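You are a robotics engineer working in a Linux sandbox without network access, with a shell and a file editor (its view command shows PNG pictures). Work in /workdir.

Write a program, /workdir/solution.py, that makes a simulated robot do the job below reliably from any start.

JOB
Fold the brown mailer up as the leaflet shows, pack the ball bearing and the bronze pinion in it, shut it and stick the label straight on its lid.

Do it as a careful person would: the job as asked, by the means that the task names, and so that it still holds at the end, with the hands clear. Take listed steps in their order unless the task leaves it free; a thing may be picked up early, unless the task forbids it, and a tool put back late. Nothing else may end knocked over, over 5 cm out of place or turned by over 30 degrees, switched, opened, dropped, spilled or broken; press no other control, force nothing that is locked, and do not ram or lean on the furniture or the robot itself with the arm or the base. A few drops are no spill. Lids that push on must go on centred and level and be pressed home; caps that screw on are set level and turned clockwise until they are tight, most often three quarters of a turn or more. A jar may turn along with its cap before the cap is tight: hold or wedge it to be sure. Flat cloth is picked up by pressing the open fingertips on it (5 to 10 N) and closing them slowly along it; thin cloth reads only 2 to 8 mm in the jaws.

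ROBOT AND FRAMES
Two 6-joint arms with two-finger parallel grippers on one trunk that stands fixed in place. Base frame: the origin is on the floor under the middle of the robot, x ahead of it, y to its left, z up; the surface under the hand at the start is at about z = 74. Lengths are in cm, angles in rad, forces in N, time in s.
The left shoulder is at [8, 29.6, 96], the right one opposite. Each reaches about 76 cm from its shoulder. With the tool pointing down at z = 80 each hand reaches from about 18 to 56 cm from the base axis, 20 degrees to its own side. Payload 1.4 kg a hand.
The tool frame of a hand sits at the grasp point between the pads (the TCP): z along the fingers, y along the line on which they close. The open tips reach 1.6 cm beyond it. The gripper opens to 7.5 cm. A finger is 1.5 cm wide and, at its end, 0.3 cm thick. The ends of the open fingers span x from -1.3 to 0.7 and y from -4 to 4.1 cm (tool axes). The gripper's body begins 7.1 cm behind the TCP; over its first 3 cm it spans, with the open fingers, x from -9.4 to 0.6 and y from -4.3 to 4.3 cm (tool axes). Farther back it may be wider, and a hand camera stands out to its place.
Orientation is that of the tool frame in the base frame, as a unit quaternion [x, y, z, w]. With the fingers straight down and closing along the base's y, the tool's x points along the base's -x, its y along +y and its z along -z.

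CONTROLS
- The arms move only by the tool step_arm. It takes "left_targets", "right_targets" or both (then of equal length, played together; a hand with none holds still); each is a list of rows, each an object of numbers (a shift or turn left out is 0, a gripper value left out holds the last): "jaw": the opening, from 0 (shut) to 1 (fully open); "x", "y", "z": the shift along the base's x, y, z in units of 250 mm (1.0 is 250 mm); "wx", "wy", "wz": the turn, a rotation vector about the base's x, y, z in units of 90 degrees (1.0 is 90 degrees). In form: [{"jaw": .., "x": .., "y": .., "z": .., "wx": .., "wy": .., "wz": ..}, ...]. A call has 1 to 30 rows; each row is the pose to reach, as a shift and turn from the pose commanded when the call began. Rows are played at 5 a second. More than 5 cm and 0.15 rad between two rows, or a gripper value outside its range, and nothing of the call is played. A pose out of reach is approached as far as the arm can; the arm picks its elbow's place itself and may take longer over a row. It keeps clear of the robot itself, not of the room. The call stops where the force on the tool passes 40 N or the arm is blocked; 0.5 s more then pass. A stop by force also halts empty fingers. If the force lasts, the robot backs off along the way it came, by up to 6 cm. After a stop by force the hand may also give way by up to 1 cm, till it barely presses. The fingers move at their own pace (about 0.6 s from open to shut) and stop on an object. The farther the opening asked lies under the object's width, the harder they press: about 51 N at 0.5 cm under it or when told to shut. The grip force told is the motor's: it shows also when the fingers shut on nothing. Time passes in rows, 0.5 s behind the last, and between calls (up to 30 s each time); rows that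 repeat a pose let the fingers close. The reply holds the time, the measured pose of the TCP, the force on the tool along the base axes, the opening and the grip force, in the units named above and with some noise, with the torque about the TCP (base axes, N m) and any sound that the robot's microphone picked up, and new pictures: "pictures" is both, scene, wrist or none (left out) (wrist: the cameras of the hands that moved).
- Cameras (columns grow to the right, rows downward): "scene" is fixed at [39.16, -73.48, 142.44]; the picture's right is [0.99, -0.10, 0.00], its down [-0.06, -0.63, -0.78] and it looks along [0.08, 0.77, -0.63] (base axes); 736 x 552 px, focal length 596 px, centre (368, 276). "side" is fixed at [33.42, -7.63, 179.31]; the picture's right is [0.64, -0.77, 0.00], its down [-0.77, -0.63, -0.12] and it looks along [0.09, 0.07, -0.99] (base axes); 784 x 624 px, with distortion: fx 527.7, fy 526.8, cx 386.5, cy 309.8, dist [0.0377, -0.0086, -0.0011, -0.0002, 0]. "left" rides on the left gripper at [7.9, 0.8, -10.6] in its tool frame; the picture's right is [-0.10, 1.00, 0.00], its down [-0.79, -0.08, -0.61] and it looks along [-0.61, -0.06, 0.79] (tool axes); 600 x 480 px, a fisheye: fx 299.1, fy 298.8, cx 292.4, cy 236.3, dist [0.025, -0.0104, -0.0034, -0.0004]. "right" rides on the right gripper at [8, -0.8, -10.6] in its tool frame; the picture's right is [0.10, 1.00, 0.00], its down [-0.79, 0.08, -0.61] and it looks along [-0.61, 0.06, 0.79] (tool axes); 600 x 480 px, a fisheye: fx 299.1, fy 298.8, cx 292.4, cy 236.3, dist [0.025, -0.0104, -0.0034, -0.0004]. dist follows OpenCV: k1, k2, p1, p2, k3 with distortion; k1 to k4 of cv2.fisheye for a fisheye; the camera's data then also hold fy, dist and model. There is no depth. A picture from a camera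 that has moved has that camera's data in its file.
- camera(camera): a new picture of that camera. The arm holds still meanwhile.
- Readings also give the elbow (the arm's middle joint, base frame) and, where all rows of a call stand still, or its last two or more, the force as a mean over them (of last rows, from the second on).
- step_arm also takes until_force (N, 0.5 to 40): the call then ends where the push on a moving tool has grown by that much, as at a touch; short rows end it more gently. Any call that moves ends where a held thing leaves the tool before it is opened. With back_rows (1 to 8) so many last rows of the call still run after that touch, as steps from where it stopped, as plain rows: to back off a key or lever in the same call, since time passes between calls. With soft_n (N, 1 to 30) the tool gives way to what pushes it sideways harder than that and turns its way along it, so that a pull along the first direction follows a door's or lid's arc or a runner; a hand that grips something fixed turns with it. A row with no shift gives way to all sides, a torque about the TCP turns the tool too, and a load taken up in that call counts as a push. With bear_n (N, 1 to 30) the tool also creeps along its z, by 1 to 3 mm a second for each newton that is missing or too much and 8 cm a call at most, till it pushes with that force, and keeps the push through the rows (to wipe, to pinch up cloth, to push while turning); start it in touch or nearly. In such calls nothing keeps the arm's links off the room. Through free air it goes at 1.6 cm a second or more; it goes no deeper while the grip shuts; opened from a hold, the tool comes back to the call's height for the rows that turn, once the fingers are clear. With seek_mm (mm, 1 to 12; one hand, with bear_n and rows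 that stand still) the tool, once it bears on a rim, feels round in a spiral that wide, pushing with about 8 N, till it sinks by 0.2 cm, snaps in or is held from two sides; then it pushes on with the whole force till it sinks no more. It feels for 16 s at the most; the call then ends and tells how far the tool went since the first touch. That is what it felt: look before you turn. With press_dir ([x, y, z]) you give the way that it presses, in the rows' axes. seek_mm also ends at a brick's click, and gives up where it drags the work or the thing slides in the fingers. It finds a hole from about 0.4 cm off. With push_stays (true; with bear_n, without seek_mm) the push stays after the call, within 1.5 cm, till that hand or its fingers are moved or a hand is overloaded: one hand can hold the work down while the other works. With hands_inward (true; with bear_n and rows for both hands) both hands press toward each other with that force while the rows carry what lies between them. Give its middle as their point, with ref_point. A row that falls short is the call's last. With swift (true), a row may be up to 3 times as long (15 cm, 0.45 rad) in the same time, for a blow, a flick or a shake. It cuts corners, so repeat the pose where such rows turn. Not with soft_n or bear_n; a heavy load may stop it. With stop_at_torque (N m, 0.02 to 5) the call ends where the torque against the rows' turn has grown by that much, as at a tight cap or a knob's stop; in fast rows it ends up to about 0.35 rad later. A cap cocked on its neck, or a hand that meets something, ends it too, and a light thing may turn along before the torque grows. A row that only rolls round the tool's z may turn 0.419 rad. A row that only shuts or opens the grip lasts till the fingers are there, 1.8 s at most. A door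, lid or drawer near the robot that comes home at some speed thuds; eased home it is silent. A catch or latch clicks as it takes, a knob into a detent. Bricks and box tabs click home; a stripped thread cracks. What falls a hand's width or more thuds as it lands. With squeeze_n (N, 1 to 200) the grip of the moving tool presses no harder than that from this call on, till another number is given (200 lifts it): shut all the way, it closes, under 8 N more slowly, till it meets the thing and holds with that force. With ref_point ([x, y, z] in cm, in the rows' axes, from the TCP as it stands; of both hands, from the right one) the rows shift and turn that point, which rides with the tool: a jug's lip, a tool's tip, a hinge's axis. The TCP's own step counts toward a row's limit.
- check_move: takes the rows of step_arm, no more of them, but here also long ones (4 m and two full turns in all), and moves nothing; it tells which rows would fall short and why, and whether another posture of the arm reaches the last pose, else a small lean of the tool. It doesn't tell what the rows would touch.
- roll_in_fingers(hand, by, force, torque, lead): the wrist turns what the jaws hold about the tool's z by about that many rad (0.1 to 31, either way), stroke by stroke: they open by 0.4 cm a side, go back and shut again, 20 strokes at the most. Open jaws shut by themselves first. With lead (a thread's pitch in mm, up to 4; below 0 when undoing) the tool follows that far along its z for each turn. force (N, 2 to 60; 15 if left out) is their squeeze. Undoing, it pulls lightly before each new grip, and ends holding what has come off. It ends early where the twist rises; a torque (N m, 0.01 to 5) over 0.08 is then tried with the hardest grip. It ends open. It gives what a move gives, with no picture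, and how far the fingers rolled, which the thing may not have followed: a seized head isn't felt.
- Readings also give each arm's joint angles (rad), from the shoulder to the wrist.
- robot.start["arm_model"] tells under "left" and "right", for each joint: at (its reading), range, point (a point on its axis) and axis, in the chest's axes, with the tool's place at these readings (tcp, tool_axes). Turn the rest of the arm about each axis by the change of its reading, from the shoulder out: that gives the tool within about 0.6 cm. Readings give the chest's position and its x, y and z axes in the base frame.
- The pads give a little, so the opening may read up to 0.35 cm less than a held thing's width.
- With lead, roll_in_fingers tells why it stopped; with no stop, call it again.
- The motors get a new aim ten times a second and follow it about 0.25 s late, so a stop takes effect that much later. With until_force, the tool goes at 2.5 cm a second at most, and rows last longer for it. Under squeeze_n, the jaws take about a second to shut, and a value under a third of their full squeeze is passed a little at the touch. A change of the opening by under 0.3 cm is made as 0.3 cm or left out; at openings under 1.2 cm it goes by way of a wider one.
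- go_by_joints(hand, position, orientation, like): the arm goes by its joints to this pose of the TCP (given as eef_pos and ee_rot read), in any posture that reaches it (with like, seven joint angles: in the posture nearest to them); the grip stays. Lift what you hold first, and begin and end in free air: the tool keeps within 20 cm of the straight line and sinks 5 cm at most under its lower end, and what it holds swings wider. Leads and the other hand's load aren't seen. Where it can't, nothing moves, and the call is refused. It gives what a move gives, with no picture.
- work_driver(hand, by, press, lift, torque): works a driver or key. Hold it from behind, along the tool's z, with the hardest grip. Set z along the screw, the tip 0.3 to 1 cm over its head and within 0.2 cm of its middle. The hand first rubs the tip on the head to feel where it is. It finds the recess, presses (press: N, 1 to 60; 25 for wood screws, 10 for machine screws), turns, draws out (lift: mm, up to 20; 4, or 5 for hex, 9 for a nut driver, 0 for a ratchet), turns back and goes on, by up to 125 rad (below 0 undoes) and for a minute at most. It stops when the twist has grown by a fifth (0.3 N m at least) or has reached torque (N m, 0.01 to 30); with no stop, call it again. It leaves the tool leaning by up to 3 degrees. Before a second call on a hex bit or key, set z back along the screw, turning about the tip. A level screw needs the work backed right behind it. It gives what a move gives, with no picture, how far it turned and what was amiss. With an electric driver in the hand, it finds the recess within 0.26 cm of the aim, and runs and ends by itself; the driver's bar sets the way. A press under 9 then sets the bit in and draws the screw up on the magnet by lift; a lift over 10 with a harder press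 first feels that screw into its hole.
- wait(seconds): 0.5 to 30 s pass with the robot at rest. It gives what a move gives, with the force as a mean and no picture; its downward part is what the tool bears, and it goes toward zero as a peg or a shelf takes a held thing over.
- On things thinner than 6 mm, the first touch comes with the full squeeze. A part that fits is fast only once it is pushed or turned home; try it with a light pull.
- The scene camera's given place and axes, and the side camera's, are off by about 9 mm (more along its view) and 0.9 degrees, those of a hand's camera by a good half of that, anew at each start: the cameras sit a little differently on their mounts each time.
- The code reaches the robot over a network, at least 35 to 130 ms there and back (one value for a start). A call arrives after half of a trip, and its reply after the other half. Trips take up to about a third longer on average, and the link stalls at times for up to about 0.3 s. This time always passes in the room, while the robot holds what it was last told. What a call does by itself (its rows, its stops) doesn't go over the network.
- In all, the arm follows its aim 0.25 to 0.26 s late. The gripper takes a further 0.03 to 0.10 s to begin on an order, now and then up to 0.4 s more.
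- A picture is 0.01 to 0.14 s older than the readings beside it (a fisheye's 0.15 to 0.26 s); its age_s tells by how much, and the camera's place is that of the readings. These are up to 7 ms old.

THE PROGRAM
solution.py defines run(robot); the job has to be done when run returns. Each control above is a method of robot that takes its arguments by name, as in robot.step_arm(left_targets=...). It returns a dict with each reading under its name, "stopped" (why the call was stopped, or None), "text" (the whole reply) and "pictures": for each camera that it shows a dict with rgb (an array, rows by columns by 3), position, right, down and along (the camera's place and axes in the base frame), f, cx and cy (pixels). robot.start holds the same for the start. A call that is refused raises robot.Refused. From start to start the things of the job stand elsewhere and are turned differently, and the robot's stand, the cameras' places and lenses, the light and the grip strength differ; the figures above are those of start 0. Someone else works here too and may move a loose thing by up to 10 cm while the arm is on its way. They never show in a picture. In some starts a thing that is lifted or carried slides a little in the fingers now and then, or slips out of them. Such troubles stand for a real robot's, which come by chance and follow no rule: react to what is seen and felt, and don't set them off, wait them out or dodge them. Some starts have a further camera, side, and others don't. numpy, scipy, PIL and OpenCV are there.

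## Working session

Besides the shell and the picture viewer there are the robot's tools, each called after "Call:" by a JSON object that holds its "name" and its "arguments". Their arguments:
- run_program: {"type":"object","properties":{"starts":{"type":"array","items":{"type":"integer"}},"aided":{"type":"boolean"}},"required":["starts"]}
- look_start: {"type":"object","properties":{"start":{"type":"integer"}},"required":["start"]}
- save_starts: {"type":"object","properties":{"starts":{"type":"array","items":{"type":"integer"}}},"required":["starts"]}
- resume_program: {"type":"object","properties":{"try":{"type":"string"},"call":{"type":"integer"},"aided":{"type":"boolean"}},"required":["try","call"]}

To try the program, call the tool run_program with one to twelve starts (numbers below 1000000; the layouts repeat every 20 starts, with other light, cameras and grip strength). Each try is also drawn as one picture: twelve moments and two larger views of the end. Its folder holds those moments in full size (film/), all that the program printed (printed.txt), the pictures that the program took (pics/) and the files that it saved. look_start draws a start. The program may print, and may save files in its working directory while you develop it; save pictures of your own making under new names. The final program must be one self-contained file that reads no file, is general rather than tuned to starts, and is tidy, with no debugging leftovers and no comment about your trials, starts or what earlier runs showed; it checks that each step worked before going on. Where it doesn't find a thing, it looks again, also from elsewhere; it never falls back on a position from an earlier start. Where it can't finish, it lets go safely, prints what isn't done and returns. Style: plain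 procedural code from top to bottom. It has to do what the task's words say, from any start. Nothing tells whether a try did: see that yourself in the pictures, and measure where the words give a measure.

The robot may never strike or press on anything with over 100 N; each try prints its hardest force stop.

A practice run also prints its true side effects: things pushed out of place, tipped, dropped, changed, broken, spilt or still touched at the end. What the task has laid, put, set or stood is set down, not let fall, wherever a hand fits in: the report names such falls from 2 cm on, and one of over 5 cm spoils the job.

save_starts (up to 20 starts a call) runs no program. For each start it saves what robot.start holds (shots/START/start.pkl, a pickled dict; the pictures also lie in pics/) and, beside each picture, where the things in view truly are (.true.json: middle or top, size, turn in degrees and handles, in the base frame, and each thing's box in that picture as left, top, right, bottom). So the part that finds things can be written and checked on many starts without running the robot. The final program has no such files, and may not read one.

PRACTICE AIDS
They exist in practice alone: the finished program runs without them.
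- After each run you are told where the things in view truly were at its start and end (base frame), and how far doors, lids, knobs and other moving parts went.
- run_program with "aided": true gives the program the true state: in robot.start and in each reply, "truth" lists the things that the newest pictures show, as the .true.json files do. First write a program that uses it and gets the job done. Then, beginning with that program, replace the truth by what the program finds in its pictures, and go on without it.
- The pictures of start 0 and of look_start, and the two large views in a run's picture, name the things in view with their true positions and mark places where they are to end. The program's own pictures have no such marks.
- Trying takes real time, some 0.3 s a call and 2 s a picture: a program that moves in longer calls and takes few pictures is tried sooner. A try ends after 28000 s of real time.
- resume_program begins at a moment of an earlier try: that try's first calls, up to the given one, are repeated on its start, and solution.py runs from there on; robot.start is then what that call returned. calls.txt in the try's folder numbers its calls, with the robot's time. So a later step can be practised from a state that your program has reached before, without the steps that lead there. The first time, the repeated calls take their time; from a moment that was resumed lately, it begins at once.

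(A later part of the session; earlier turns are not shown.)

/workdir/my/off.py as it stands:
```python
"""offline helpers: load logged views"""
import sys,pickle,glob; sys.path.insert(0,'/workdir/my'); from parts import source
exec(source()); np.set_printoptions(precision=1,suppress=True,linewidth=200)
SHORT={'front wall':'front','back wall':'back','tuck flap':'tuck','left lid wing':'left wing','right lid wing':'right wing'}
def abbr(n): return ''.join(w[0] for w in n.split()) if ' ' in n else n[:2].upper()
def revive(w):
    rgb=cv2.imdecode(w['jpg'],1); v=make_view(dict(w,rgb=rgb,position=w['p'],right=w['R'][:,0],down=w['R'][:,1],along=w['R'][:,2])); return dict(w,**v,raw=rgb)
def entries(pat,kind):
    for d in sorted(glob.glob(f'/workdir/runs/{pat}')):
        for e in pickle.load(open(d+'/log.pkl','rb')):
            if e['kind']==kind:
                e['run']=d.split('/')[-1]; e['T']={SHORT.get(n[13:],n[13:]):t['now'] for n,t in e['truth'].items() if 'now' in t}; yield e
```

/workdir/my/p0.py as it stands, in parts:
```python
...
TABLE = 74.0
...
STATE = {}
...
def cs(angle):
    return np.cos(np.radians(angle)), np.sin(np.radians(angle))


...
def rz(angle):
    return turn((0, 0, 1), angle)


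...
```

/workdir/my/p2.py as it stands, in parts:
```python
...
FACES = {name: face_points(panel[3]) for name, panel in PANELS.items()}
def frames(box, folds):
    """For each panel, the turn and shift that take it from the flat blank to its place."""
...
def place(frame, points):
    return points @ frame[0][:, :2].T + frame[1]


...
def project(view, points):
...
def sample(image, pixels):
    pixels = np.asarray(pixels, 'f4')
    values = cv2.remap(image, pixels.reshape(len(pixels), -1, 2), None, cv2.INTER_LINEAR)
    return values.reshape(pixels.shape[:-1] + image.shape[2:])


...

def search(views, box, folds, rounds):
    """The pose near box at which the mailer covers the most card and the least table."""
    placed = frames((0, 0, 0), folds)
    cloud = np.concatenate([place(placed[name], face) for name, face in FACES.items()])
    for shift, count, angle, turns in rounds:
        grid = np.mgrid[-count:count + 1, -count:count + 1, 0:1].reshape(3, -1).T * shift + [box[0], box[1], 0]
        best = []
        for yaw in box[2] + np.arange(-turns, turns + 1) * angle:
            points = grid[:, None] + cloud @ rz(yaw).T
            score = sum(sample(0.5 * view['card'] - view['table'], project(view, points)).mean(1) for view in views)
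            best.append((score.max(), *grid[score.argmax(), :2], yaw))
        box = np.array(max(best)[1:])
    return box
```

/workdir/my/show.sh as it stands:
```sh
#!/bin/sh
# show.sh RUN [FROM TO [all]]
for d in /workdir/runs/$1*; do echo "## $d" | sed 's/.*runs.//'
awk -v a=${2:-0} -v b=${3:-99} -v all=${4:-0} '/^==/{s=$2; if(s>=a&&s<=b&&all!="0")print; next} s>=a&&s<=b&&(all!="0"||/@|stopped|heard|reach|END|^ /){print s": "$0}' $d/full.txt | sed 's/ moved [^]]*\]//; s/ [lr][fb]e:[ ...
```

```bash
cd /workdir/my; cat > t34.py <<'E'
from off import *
ims=[]
for e in entries('05[79]_start*','part'):
    print(e['run'],e['name'],[v['name'] for v in e['views']],e['truth'][e['name']], e['gauge'])
    if e['run']=='059_start16' or e['run']=='059_start2': ims.append(cv2.resize(revive(e['views'][-1])['raw'][::-1,::-1,::-1],None,fx=.66,fy=.66,interpolation=cv2.INTER_AREA))
cv2.imwrite('a.png',np.vstack([np.hstack(ims[:4]),np.hstack(ims[4:8])]))
E
python3 t34.py
```

```text
057_start2 ball bearing ['scene', 'side', 'left'] {'name': 'ball bearing', 'centre': [45.4, 35.4, 76.0], 'size': [5.2, 5.2, 1.6], 'yaw': -93.0, 'tilt': 0, 'foot_top_z': [75.2, 76.8]} [-0.7  0.2 -0.3]
057_start2 ball bearing ['scene', 'side', 'left'] {'name': 'ball bearing', 'centre': [45.4, 35.4, 76.0], 'size': [5.2, 5.2, 1.6], 'yaw': -93.0, 'tilt': 0, 'foot_top_z': [75.2, 76.8]} [-0.7  0.2 -0.3]
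057_start2 bronze pinion ['scene', 'side', 'left'] {'name': 'bronze pinion', 'centre': [55.4, 35.0, 76.0], 'size': [5.5, 5.5, 1.7], 'yaw': -93.0, 'tilt': 0, 'foot_top_z': [75.2, 76.9]} [-0.7  0.2 -0.3]
057_start2 bronze pinion ['scene', 'side', 'left'] {'name': 'bronze pinion', 'centre': [55.4, 35.0, 76.0], 'size': [5.5, 5.5, 1.7], 'yaw': -93.0, 'tilt': 0, 'foot_top_z': [75.2, 76.9]} [-0.7  0.2 -0.3]
059_start16 ball bearing ['scene', 'side', 'left'] {'name': 'ball bearing', 'centre': [45.0, 33.8, 76.0], 'size': [5.2, 5.2, 1.6], 'yaw': -92.0, 'tilt': 0, 'foot_top_z': [75.2, 76.8]} [-0.5 -0.   0.2]
059_start16 ball bearing ['scene', 'side', 'left'] {'name': 'ball bearing', 'centre': [45.0, 33.8, 76.0], 'size': [5.2, 5.2, 1.6], 'yaw': -92.0, 'tilt': 0, 'foot_top_z': [75.2, 76.8]} [-0.5 -0.   0.2]
059_start16 bronze pinion ['scene', 'side', 'left'] {'name': 'bronze pinion', 'centre': [55.0, 33.5, 76.0], 'size': [5.5, 5.5, 1.7], 'yaw': -92.0, 'tilt': 0, 'foot_top_z': [75.2, 76.9]} [-0.5 -0.   0.2]
059_start16 bronze pinion ['scene', 'side', 'left'] {'name': 'bronze pinion', 'centre': [55.0, 33.5, 76.0], 'size': [5.5, 5.5, 1.7], 'yaw': -92.0, 'tilt': 0, 'foot_top_z': [75.2, 76.9]} [-0.5 -0.   0.2]
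059_start2 ball bearing ['scene', 'side', 'left'] {'name': 'ball bearing', 'centre': [45.4, 35.4, 76.0], 'size': [5.2, 5.2, 1.6], 'yaw': -93.0, 'tilt': 0, 'foot_top_z': [75.2, 76.8]} [-0.7  0.2 -0.3]
059_start2 ball bearing ['scene', 'side', 'left'] {'name': 'ball bearing', 'centre': [45.4, 35.4, 76.0], 'size': [5.2, 5.2, 1.6], 'yaw': -93.0, 'tilt': 0, 'foot_top_z': [75.2, 76.8]} [-0.7  0.2 -0.3]
059_start2 bronze pinion ['scene', 'side', 'left'] {'name': 'bronze pinion', 'centre': [55.4, 35.0, 76.0], 'size': [5.5, 5.5, 1.7], 'yaw': -93.0, 'tilt': 0, 'foot_top_z': [75.2, 76.9]} [-0.7  0.2 -0.3]
059_start2 bronze pinion ['scene', 'side', 'left'] {'name': 'bronze pinion', 'centre': [55.4, 35.0, 76.0], 'size': [5.5, 5.5, 1.7], 'yaw': -93.0, 'tilt': 0, 'foot_top_z': [75.2, 76.9]} [-0.7  0.2 -0.3]
```

View /workdir/my/a.png

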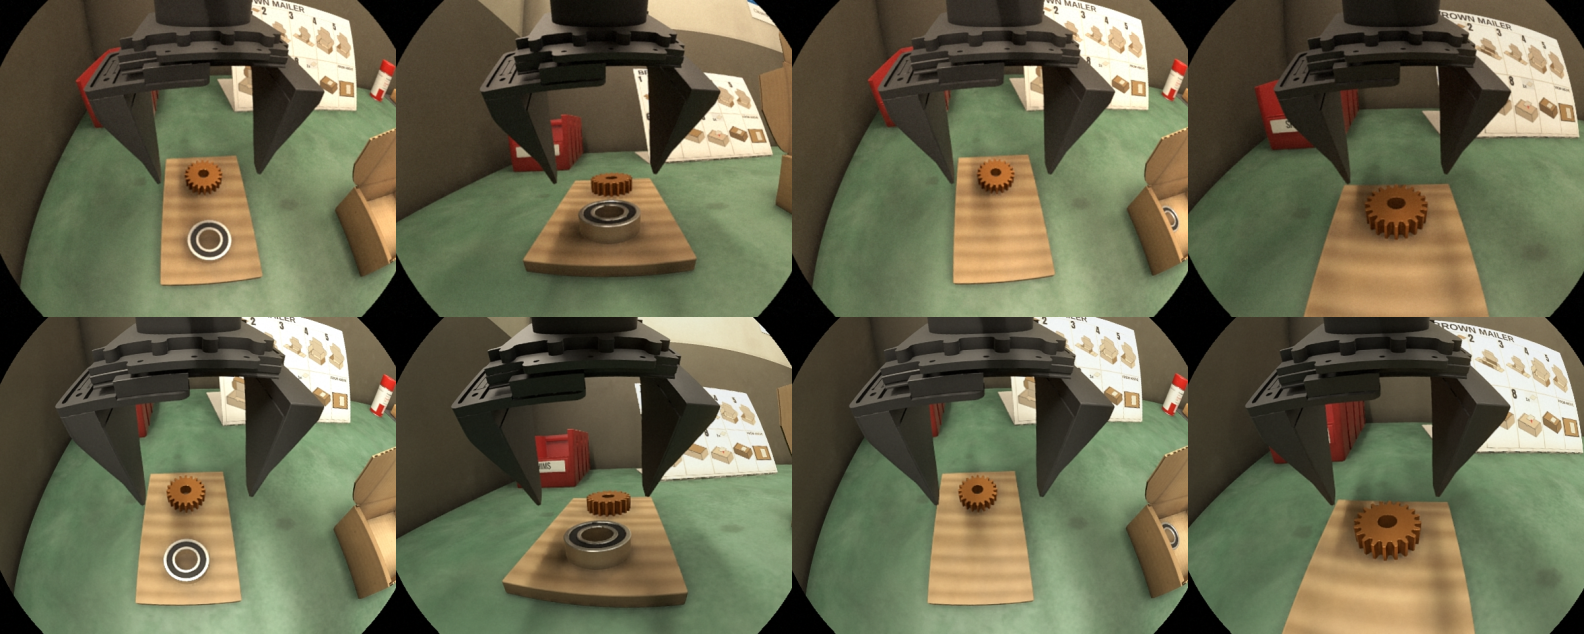

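```bash
cd /workdir/my; cat > t35.py <<'E'
from off import *
ims=[]
for e in entries('05[79]_start*','label'):
    print(e['run'],[v['name'] for v in e['views']],e['truth']['label'], e['gauge'], e['views'][-1]['p'])
    ims.append(cv2.resize(revive(e['views'][-1])['raw'][::-1,::-1,::-1],None,fx=.66,fy=.66,interpolation=cv2.INTER_AREA))
print(list(e['truth']))
ims+=[ims[0]*0]*(12-len(ims))
cv2.imwrite('a.png',np.vstack([np.hstack(ims[:4]),np.hstack(ims[4:8]),np.hstack(ims[8:12])]))
E
python3 t35.py
```

```text
057_start2 ['scene', 'side', 'right'] {'name': 'label', 'centre': [47.3, -33.3, 81.5], 'size': [5.7, 7.6, 0.0], 'yaw': -70.0, 'tilt': 0, 'foot_top_z': [81.5, 81.6]} [-0.7  0.2 -0.3] [ 35.8 -30.7 102.9]
057_start2 ['scene', 'side', 'right'] {'name': 'label', 'centre': [47.3, -33.3, 81.5], 'size': [5.7, 7.6, 0.0], 'yaw': -70.0, 'tilt': 0, 'foot_top_z': [81.5, 81.6]} [-0.7  0.2 -0.3] [ 35.6 -30.7 102.8]
057_start2 ['scene', 'side', 'right'] {'name': 'label', 'centre': [47.3, -33.3, 81.5], 'size': [5.7, 7.6, 0.0], 'yaw': -70.0, 'tilt': 0, 'foot_top_z': [81.5, 81.6]} [-0.7  0.2 -0.3] [ 30.7 -30.1  91.9]
059_start16 ['scene', 'side', 'right'] {'name': 'label', 'centre': [47.9, -30.0, 81.5], 'size': [5.7, 7.6, 0.0], 'yaw': -58.0, 'tilt': 0, 'foot_top_z': [81.5, 81.6]} [-0.5 -0.   0.2] [ 36.  -30.5 103.6]
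059_start16 ['scene', 'side', 'right'] {'name': 'label', 'centre': [47.9, -30.0, 81.5], 'size': [5.7, 7.6, 0.0], 'yaw': -58.0, 'tilt': 0, 'foot_top_z': [81.5, 81.6]} [-0.5 -0.   0.2] [ 36.  -30.5 103.6]
059_start16 ['scene', 'side', 'right'] {'name': 'label', 'centre': [47.9, -30.0, 81.5], 'size': [5.7, 7.6, 0.0], 'yaw': -58.0, 'tilt': 0, 'foot_top_z': [81.5, 81.6]} [-0.5 -0.   0.2] [ 31.  -30.8  92.5]
059_start2 ['scene', 'side', 'right'] {'name': 'label', 'centre': [47.3, -33.3, 81.5], 'size': [5.7, 7.6, 0.0], 'yaw': -70.0, 'tilt': 0, 'foot_top_z': [81.5, 81.6]} [-0.7  0.2 -0.3] [ 35.7 -30.7 102.9]
059_start2 ['scene', 'side', 'right'] {'name': 'label', 'centre': [47.3, -33.3, 81.5], 'size': [5.7, 7.6, 0.0], 'yaw': -70.0, 'tilt': 0, 'foot_top_z': [81.5, 81.6]} [-0.7  0.2 -0.3] [ 35.7 -30.6 102.9]
059_start2 ['scene', 'side', 'right'] {'name': 'label', 'centre': [47.3, -33.3, 81.5], 'size': [5.7, 7.6, 0.0], 'yaw': -70.0, 'tilt': 0, 'foot_top_z': [81.5, 81.6]} [-0.7  0.2 -0.3] [ 30.6 -30.1  91.9]
['brown mailer', 'ball bearing', 'brown mailer inside', 'bronze pinion', 'label', 'brown mailer right front ear', 'brown mailer front wall', 'brown mailer right outer wall', 'brown mailer right wall top', 'brown mailer right inner wall', 'brown mailer left front ear', 'brown mailer right back ear', 'brown mailer back wall', 'brown mailer left outer wall', 'label feeder', 'brown mailer left wall top', 'brown mailer left inner wall', 'parts board', 'brown mailer left back ear', 'brown mailer left lid wing', 'brown mailer lid', 'brown mailer tuck flap', 'brown mailer right lid wing']
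```

View /workdir/my/a.png

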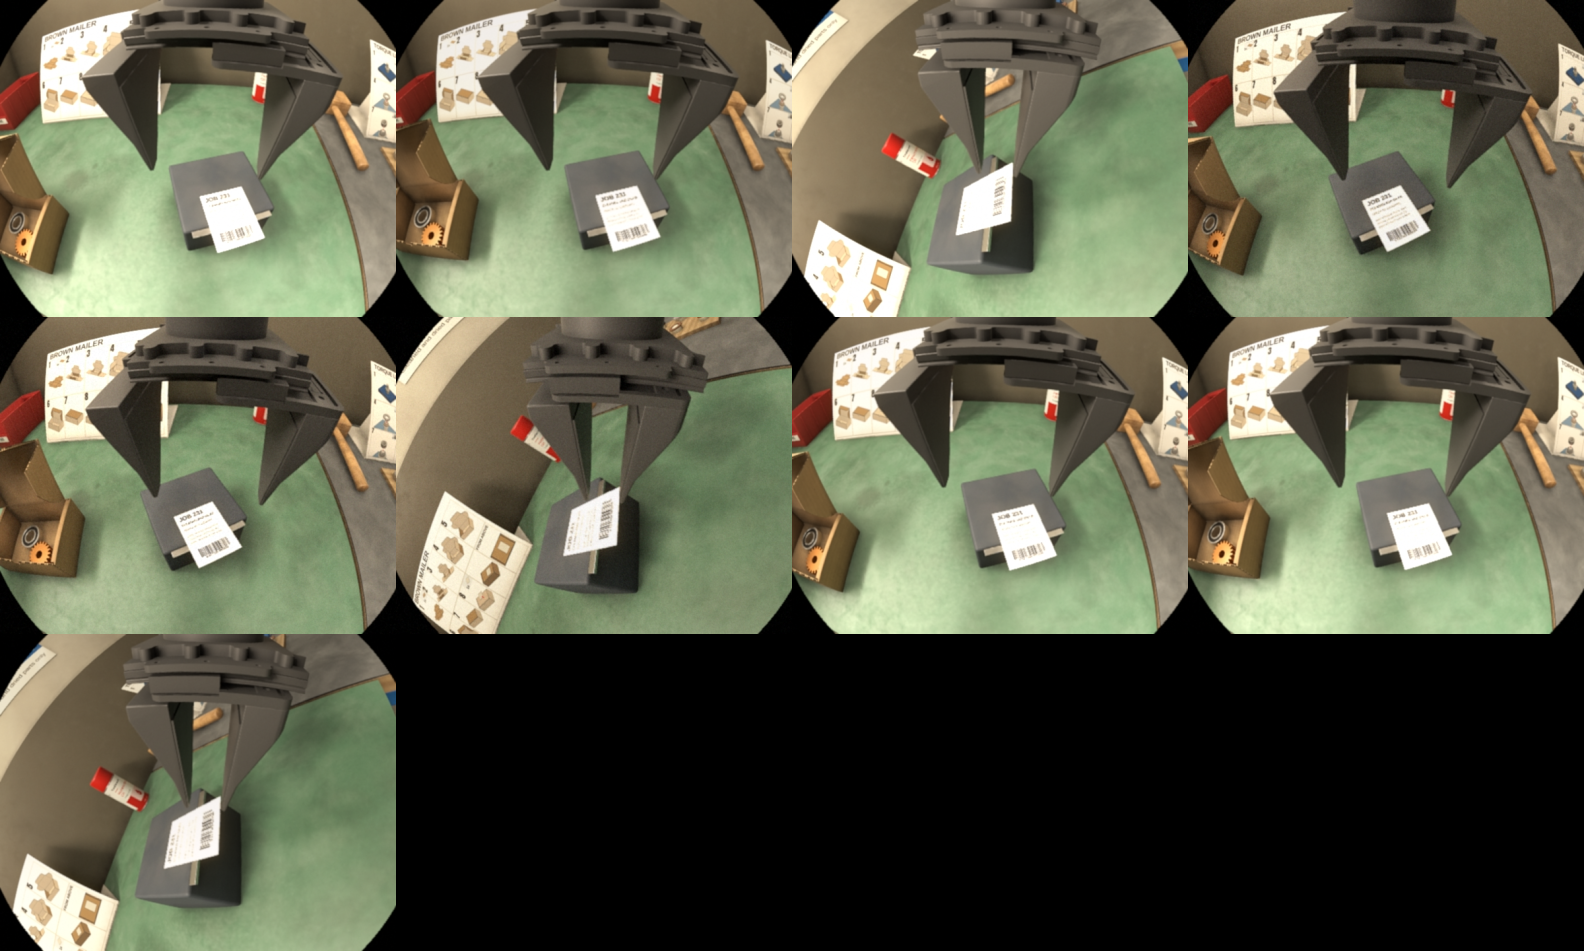

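```bash
cd /workdir/my; grep -n "def wall" -A48 st_054.py | cut -c1-260; grep -n "def holdears\|def earhold\|def double" -A14 st_054.py | cut -c1-240; sh show.sh 059_start7 7 9 all | cut -c1-250; sh show.sh 059_start16 7 13 | cut -c1-200
```

```text
78:def wall(k,held,HR,u=-1.5):
79-    def R(lean): return rx(-lean)@ori(0,25,0)
80-    def rise(t,f=1):
81-        c,s=cs(t); lean=45; r,d,o=mix(t,[45,75],[(12.7,2,.9),(11,0,.45)]); n=np.array([0,-s,c])
82-        return W(k,np.array([u,9.33+r*c,.14+r*s])+R(lean)[:,2]*d-n*o,R(lean),0,0,n*f*np.interp(t,[0,90],[8,19])/r)
83-    def roll(t):
84-        c,s=cs(t); h=np.array([u,9.33-.67*cs(t/2)[1],6.25+.67*cs(t/2)[0]]); n=np.array([0,-c,-s]); r=4.5
85-        p=h+r*np.array([0,-s,c])-.25*n; lean=np.interp(t,[0,60,110,155],[45,30,22,0]); w=(np.interp(t,[70,100],[10.6,9.5])-p[1])/cs(lean)[0]
86-        F=mix(t,[0,30,60,90,120,150,180],[(0,-3,0),(0,-3,-1.7),(0,-2.2,-3.2),(0,-1.5,-4),(0,-2,-3.3),(0,-3,-2),(0,-3,0)])
87-        return W(k,p,R(lean),max(0,w)/7.5,-1,F)
88-    up=W(-k,np.add(held,(0,0,1.2)),rx(-6)@HR)
89-    G(k,[W(k,(u,24,12),R(30)),W(k,(u,25,1.2),R(45))],up); G(k,W(k,(u,20.3,1),R(45)),pictures='scene')
90-    G(k,[rise(t) for t in (12,15,20)],W(-k,np.add(held,(0,0,.2)),HR),pictures='scene')
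91-    G(k,[rise(t) for t in range(25,91,5)],hold=1,pictures='scene',quiet=0)
92-    G(k,[roll(t) for t in range(0,91,6)],hold=1,pictures='scene',quiet=0)
93-    G(k,[roll(t) for t in range(95,156,5)],hold=1,pictures='scene',quiet=0)
94-WALL=ori(0,25,0)
95-def click(k,u=-1.5):
96-    G(k,W(k,(u,7.9,.5),WALL,.42,0,(0,0,-5)),hold=2,step=.5); S['ramp']=0
97-    G(k,W(k,(u,8.6,.5),WALL,0,0,(0,0,-1)),hold=4,pictures='scene',quiet=0,squeeze_n=200)
98-def press(k):
99-    rebox(); R=ori(0,50,0); d=R@np.array([.5,0,-8.3])
100-    def at(z,jaw,n): F=np.array([0,0,-n]); return W(k,(2.5,9,z),R,jaw,0,F,np.cross(d,F))
101-    G(k,W(k,(-1.5,9,.8),WALL,.17),hold=2); G(k,[W(k,(0,9,2),ori(0,35,0),.17),at(2.1,.17,0),at(1.5,.17,3)],hold=1)
102-    for _ in range(3):
103-        G(k,at(1.5,0,3),hold=4,squeeze_n=20); G(k,at(1.3,0,15),hold=1)
104-        r=G(k,at(1.3,.2,15),hold=4,pictures='scene',quiet=0,squeeze_n=200); G(k,at(1.5,.2,3))
105-        if 'click' in r.get('heard','') or S.get('dry'): break
106-    G(k,at(2.3,.25,0),pictures='scene'); S['ramp']=1
107-HELD=(-1,9,2.5)
108-def take(k):
109-    rebox(); G(k,W(k,HELD,WALL,.25)); G(k,W(k,HELD,WALL,0),hold=4,quiet=0)
110-    G(k,None,W(-k,(.6,9,1.8),EAR,.3),hold=3); G(k,None,[W(-k,(-1,9,9),EAR,.3),W(-k,(-1.5,16,12),EAR,0)],pictures='scene'); rebox()
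111-def leave():
112-    G(-1,W(-1,HELD,WALL,.25)); G(-1,W(-1,HELD,WALL,0),hold=4); up=np.add(HELD,(0,0,.7)); both(lambda k:W(k,up,WALL))
113-    S['box']=(np.array([41,3.5,74]),0); both(lambda k:[W(k,up,WALL),W(k,HELD,WALL,0,0,(0,0,-1))],step=1.5,hold=1); S['ramp']=0
114-    both(lambda k:W(k,HELD,WALL,.3),hold=2); S['ramp']=1; both(lambda k:[W(k,(-1,9,9),WALL,.3),W(k,(-6,20,15),WALL,1)],pictures='scene'); rebox()
115-def pack(name,u,v,tilt,dia,kg):
116-    c=np.array(S['T'][name]['centre']) if name in S['T'] else np.array([45.4 if kg<.2 else 55.4,35.2,76.]); R=ori(np.degrees(np.arctan2(c[1]-29.6,c[0]-8)),tilt); p=np.r_[c[:2],75.6]; F=(0,0,9.8*kg); S['ramp']=0
117-    go(left=[W(1,(-3,20,10),R,1),(p+[0,0,9],R,1),(p+[0,0,3],R,1)],quiet=1); go(left=(p,R,1),step=1,hold=1,quiet=1); go(left=(p,R,0),hold=3,squeeze_n=200)
118-    R2=ori(0,tilt)
119-    go(left=[(p+[0,0,3],R,0,F),(B(u-1.5,20,9),R,0,F),W(1,(u-1.5,v+2,9),R2,0,0,F),W(1,(u-.5,v,7.5),R2,0,0,F)],pictures='both',quiet=1); rebox()
120-    G(1,[W(1,(u,v,1.5),R2,0,0,F),W(1,(u,v,.7),R2,0,0,(0,0,-2))],step=1,hold=1,quiet=0); j=(dia+.6)/7.5
121-    G(1,W(1,(u,v,.7),R2,j),hold=3); G(1,[W(1,(u-.3,v*.8,4),R2,j),W(1,(u-1.5,v*.8,9),R2,j)],step=2,pictures='both'); S['ramp']=1; rebox()
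122-    print([(n,tobox(np.array(t['centre'])).round(1)) for n,t in S['T'].items() if n in('ball bearing','bronze pinion')])
123-def L(s,v,n=0,B=89): c,z=cs(B); return np.array([5.9+(6.06+s)*c-n*z,v,.14+(6.06+s)*z+n*c])
124-def both(path,**kw): return G(1,path(1),path(-1),**kw)
125-def wings(deep=2.6):
126-    s0=6.2
059_start7
== 7 hold the ears @ 186
7: 187 r F[-2 -1 2] w3.7
7: 188 r F[-1 0 0] w0.25
7: 189 r F[-4 -2 11] w0.28
7: 190 r F[0 0 0] w2.27
7: 191 r F[-2 -1 0] w2.27
7: 192 r F[-1 0 0] w0.22
7: 193 l F[1 2 2] w0.22
7: 194 l F[ 0 0 -1] w3.72
7: 195 l F[2 0 0] w3.72
7: @199 box [35.8 3.9 2. ] n480 ERR [-0.1 -0.1 -0.9] [35.9 4. 2.9] t0 rbe=88 BA=86 | 
== 8 roll the left wall @ 199
8: 200 l F[0 0 3] w0.0 r F[ 1 2 -2] w0.22 left hand out of reach, approached as far as the arm can: row 18 (row 18: the arm would meet the robot's body; short by 
8: END [35.7 3.7 1.9] t6 
059_start16
7: @199 box [36.5 4. -0.4] n461 ERR [-0.1 0. -0.6] [36.6 4. 0.2] t0 BA=85 |
8: @211 box [36.4 3.4 0.7] n362 ERR [-0.1 -0.1 0.4] [36.5 3.5 0.2] t1 rfe=91 lfe=90 rbe=91 low=90 lwt=70 liw=110 | lwt:75/70 liw:105/110
9: 216 l F[-3 2 20] w1.5 heard: click, click
9: @222 box [36.4 3.6 0.3] n337 ERR [-0.1 0. 0.1] [36.5 3.6 0.2] t1 lwt=90 liw=89 |
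10: @230 box [36.5 3.6 0.7] n428 ERR [-0. -0. 0.5] [36.5 3.6 0.2] t1 rfe=89 rbe=88 | low:96/90
11: @242 box [36.8 4. 1.7] n355 ERR [-0. -0.1 -0.5] [36.8 4.1 2.2] t0 row=90 rwt=70 riw=110 BA=87 | rwt:77/70 riw:105/110
12: 255 r F[-3 0 25] w1.47 heard: click, click
12: @261 box [36.9 3.9 2.3] n347 ERR [-0. -0.1 0.1] [36.9 4. 2.2] t0 rwt=91 riw=88 |
13: @271 box [40.8 3.4 -0. ] n648 ERR [ 0.1 0. -0.3] [40.7 3.4 0.2] t0 |
```

```bash
cd /workdir/my; cat > t36.py <<'E'
from off import *
np.set_printoptions(precision=2)
th=np.radians(np.arange(0,360,15))
ims=[]
for e in entries('059_start*','part'):
    c=np.array(e['truth'][e['name']]['centre'])+e['gauge']*[1,1,0]+[0,0,.8]
    for w in e['views'][-1:]:
        v=revive(w); g=np.stack(np.meshgrid(np.arange(-4,4,.05),np.arange(-4,4,.05),0,indexing='ij'),-1)[::-1,::-1,0]+c
        px=project(v,g); L=np.log(v['rgb'].mean(2)+6)
        ims.append(np.vstack([sample(v['rgb'],px)[...,::-1]]+[np.repeat(np.clip(x,0,255)[...,None],3,2) for x in (sample(v['red'],px)*200,sample(v['yellow'],px)*200+100)]))
        if e['run']=='059_start2':
          for key,im in (('L',L),('red',v['red'])):
            print(e['name'][:6],key,np.array([np.median(sample(im,project(v,c+r*np.c_[np.cos(th),np.sin(th),0*th]))) for r in np.arange(.2,3.3,.2)]))
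cv2.imwrite('a.png',np.hstack(ims).astype('u1'))
E
python3 t36.py
```

```text
ball b L [4.62 4.64 4.64 4.62 4.62 4.83 5.35 4.86 4.29 4.28 4.77 5.46 5.09 4.89 4.99 5.02]
ball b red [0.37 0.37 0.37 0.38 0.38 0.3  0.21 0.22 0.24 0.25 0.23 0.19 0.29 0.37 0.37 0.37]
ball b L [3.83 3.8  3.82 3.8  3.76 4.18 4.64 4.28 3.72 3.69 4.32 4.72 4.75 4.77 4.79 4.79]
ball b red [0.43 0.43 0.42 0.42 0.41 0.33 0.27 0.26 0.26 0.26 0.27 0.27 0.33 0.38 0.39 0.39]
bronze L [3.49 3.51 3.57 4.33 4.66 4.66 4.66 4.66 4.66 4.66 4.63 4.56 4.65 4.8  4.83 4.84]
bronze red [0.78 0.78 0.81 0.66 0.62 0.64 0.64 0.64 0.64 0.63 0.63 0.62 0.57 0.45 0.4  0.39]
bronze L [3.63 3.62 3.69 4.23 4.47 4.47 4.46 4.46 4.46 4.46 4.39 4.31 4.21 4.28 4.37 4.4 ]
bronze red [0.76 0.78 0.78 0.68 0.66 0.66 0.67 0.67 0.67 0.66 0.66 0.66 0.67 0.55 0.44 0.43]
```

View /workdir/my/a.png

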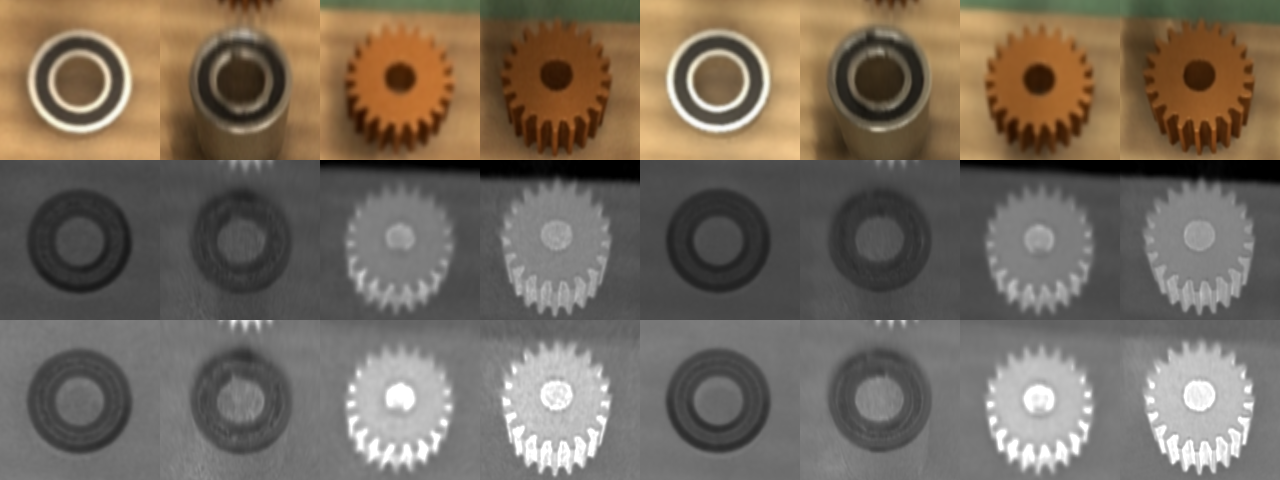

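```bash
cd /workdir/my; cat > p2d.py <<'E'
# ---------------------------------------------------------------- finding the parts and the label

BOARD = TABLE + 1.2
FEEDER = TABLE + 7.5
PARTS = {'ball bearing': dict(diameter=5.2, height=1.6, weight=1.3, rings=(1.4, 1.9, 2.4), red=(0.08, 0.36)),
         'bronze pinion': dict(diameter=5.5, height=1.7, weight=2.7, rings=(1.0, 0.55, 2.0), red=(0.52, 1.5))}
CIRCLE = np.array([(*cs(angle), 0) for angle in range(0, 360, 30)])


def see_part(name, view, near, reach):
    """A part's centre, known by its colour and by a dark ring between two light ones; or None."""
    part, light = PARTS[name], np.log(view['rgb'].mean(2) + 6)
    tint = ((view['red'] > part['red'][0]) & (view['red'] < part['red'][1])).astype('f4')

    def score(points):
        pixels = project(view, points).reshape(len(points), 3, -1, 2)
        first, dark, second = np.moveaxis(sample(light, pixels), 1, 0)
        return np.tanh((np.minimum(first, second) - dark) / 0.6).mean(1) * sample(tint, pixels).mean((1, 2))

    for floor in (BOARD, TABLE):
        cloud = np.concatenate([CIRCLE * radius for radius in part['rings']]) + [0, 0, floor + part['height']]
        pose, best = scan(score, cloud, (*near[:2], 0), [(0.25, reach * 4, 0, 0), (0.05, 5, 0, 0)])
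        if sample(view['table'], project(view, 3.6 * CIRCLE + [*pose[:2], floor])).mean() < 0.6:
            break
    STATE['score'] = best
    return np.array([*pose[:2], floor + part['height'] / 2]) if best > 0.25 else None


def label_rim(margin):
    """Points along the label's edges, so far outside them."""
    ends = [(side * (3.8 + margin), v, 0) for side in (1, -1) for v in np.linspace(-2.3, 2.3, 6)]
    return np.array(ends + [(u, side * (2.85 + margin), 0) for side in (1, -1) for u in np.linspace(-3.2, 3.2, 8)])


def see_label(view, near, z, reach):
    """The centre and the heading of the white label that lies level at this height; or None."""
    blue = np.log(view['rgb'][..., 2] + 6)

    def score(points):
        inside, outside = np.split(sample(blue, project(view, points)), 2, 1)
        return np.tanh((inside - outside) / 0.4).mean(1)

    pose = near
    for margin, rounds in ((0.35, [(0.4, int(reach / 0.4), 6, 9)]), (0.12, [(0.12, 4, 1.5, 4), (0.04, 3, 0.4, 4)])):
        pose, best = scan(score, np.r_[label_rim(-margin), label_rim(margin)] + [0, 0, z], pose, rounds)
    STATE['score'] = best
    return (np.array([*pose[:2], z]), pose[2]) if best > 0.45 else None
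E
python3 - <<'E'
import re
s=open('p2.py').read()
a=s.index('def search(')
s=s[:a]+'''def scan(score, cloud, pose, rounds):
    """The level pose near the given one at which a cloud of points scores best, and that score."""
    for shift, count, angle, turns in rounds:
        grid = np.mgrid[-count:count + 1, -count:count + 1, 0:1].reshape(3, -1).T * shift + [pose[0], pose[1], 0]
        best = []
        for yaw in pose[2] + np.arange(-turns, turns + 1) * angle:
            scores = score(grid[:, None] + cloud @ rz(yaw).T)
            best.append((scores.max(), *grid[scores.argmax(), :2], yaw))
        top, *pose = max(best)
    return np.array(pose), top


def search(views, box, folds, rounds):
    """The pose near box at which the mailer covers the most card and the least table."""
    def score(points):
        return sum(sample(0.5 * view['card'] - view['table'], project(view, points)).mean(1) for view in views)

    placed = frames((0, 0, 0), folds)
    return scan(score, np.concatenate([place(placed[name], face) for name, face in FACES.items()]), box, rounds)[0]
'''
open('p2.py','w').write(s)
s=open('p5.py').read()
s=re.sub(r"PARTS = \{.*?\}\n","",s,flags=re.S); open('p5.py','w').write(s)
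E
cat > t37.py <<'E'
from off import *
import time
np.set_printoptions(precision=2)
for e in entries('05[79]_start*','part'):
    v=revive(e['views'][-1]); out=[]
    for n in PARTS:
        t=time.time(); c=see_part(n,v,(48,32),16); out+=[n[:6],None if c is None else c-np.array(e['truth'][n]['centre'])-e['gauge']*[1,1,0],round(STATE['score'],2)]
    print(e['run'],e['name'],*out,round(time.time()-t,2))
for e in entries('05[79]_start*','label'):
    T=e['truth']['label']
    for w in e['views'][-1:]:
        t=time.time(); c=see_label(revive(w),(46,-30,0),FEEDER,14); print(e['run'],w['name'],c and (c[0]-T['centre']-e['gauge']*[1,1,0],round(c[1]-T['yaw']-90-e['gauge'][2],1)),round(STATE['score'],2),round(time.time()-t,2))
E
python3 t37.py
```

```text
057_start2 ball bearing ball b [-0.08  0.1   0.  ] 0.95 bronze [-0.08 -0.    0.05] 0.96 0.1
057_start2 ball bearing ball b [ 0.07 -0.    0.  ] 0.9 bronze [0.12 0.05 0.05] 0.79 0.09
057_start2 bronze pinion ball b None 0.02 bronze [-0.08  0.05  0.05] 0.97 0.07
057_start2 bronze pinion ball b None 0.01 bronze [0.02 0.1  0.05] 0.87 0.06
059_start16 ball bearing ball b [-0.09 -0.03  0.  ] 0.95 bronze [-0.09 -0.03  0.05] 0.92 0.07
059_start16 ball bearing ball b [-0.09 -0.13  0.  ] 0.89 bronze [ 0.06 -0.08  0.05] 0.7 0.08
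059_start16 bronze pinion ball b None 0.05 bronze [ 0.01 -0.03  0.05] 0.92 0.09
059_start16 bronze pinion ball b None 0.02 bronze [0.06 0.22 0.05] 0.87 0.06
059_start2 ball bearing ball b [-0.06  0.04  0.  ] 0.95 bronze [-0.01 -0.01  0.05] 0.93 0.07
059_start2 ball bearing ball b [ 0.04 -0.06  0.  ] 0.9 bronze [ 0.04 -0.01  0.05] 0.78 0.07
059_start2 bronze pinion ball b None 0.02 bronze [-0.06 -0.01  0.05] 0.95 0.08
059_start2 bronze pinion ball b None 0.02 bronze [0.04 0.09 0.05] 0.88 0.07
057_start2 right (array([ 0.05, -0.01,  0.  ]), np.float64(0.9)) 0.79 0.81
057_start2 right (array([ 0.05, -0.01,  0.  ]), np.float64(0.9)) 0.87 0.63
057_start2 right (array([ 0.09, -0.13,  0.  ]), np.float64(0.5)) 0.7 0.58
059_start16 right (array([0.04, 0.06, 0.  ]), np.float64(-0.3)) 0.91 0.59
059_start16 right (array([0.08, 0.06, 0.  ]), np.float64(-0.3)) 0.91 0.53
059_start16 right (array([ 0.08, -0.02,  0.  ]), np.float64(0.1)) 0.83 0.53
059_start2 right (array([0.03, 0.02, 0.  ]), np.float64(0.9)) 0.85 0.55
059_start2 right (array([0.03, 0.06, 0.  ]), np.float64(0.9)) 0.83 0.53
059_start2 right (array([ 0.11, -0.06,  0.  ]), np.float64(0.9)) 0.79 0.56
```

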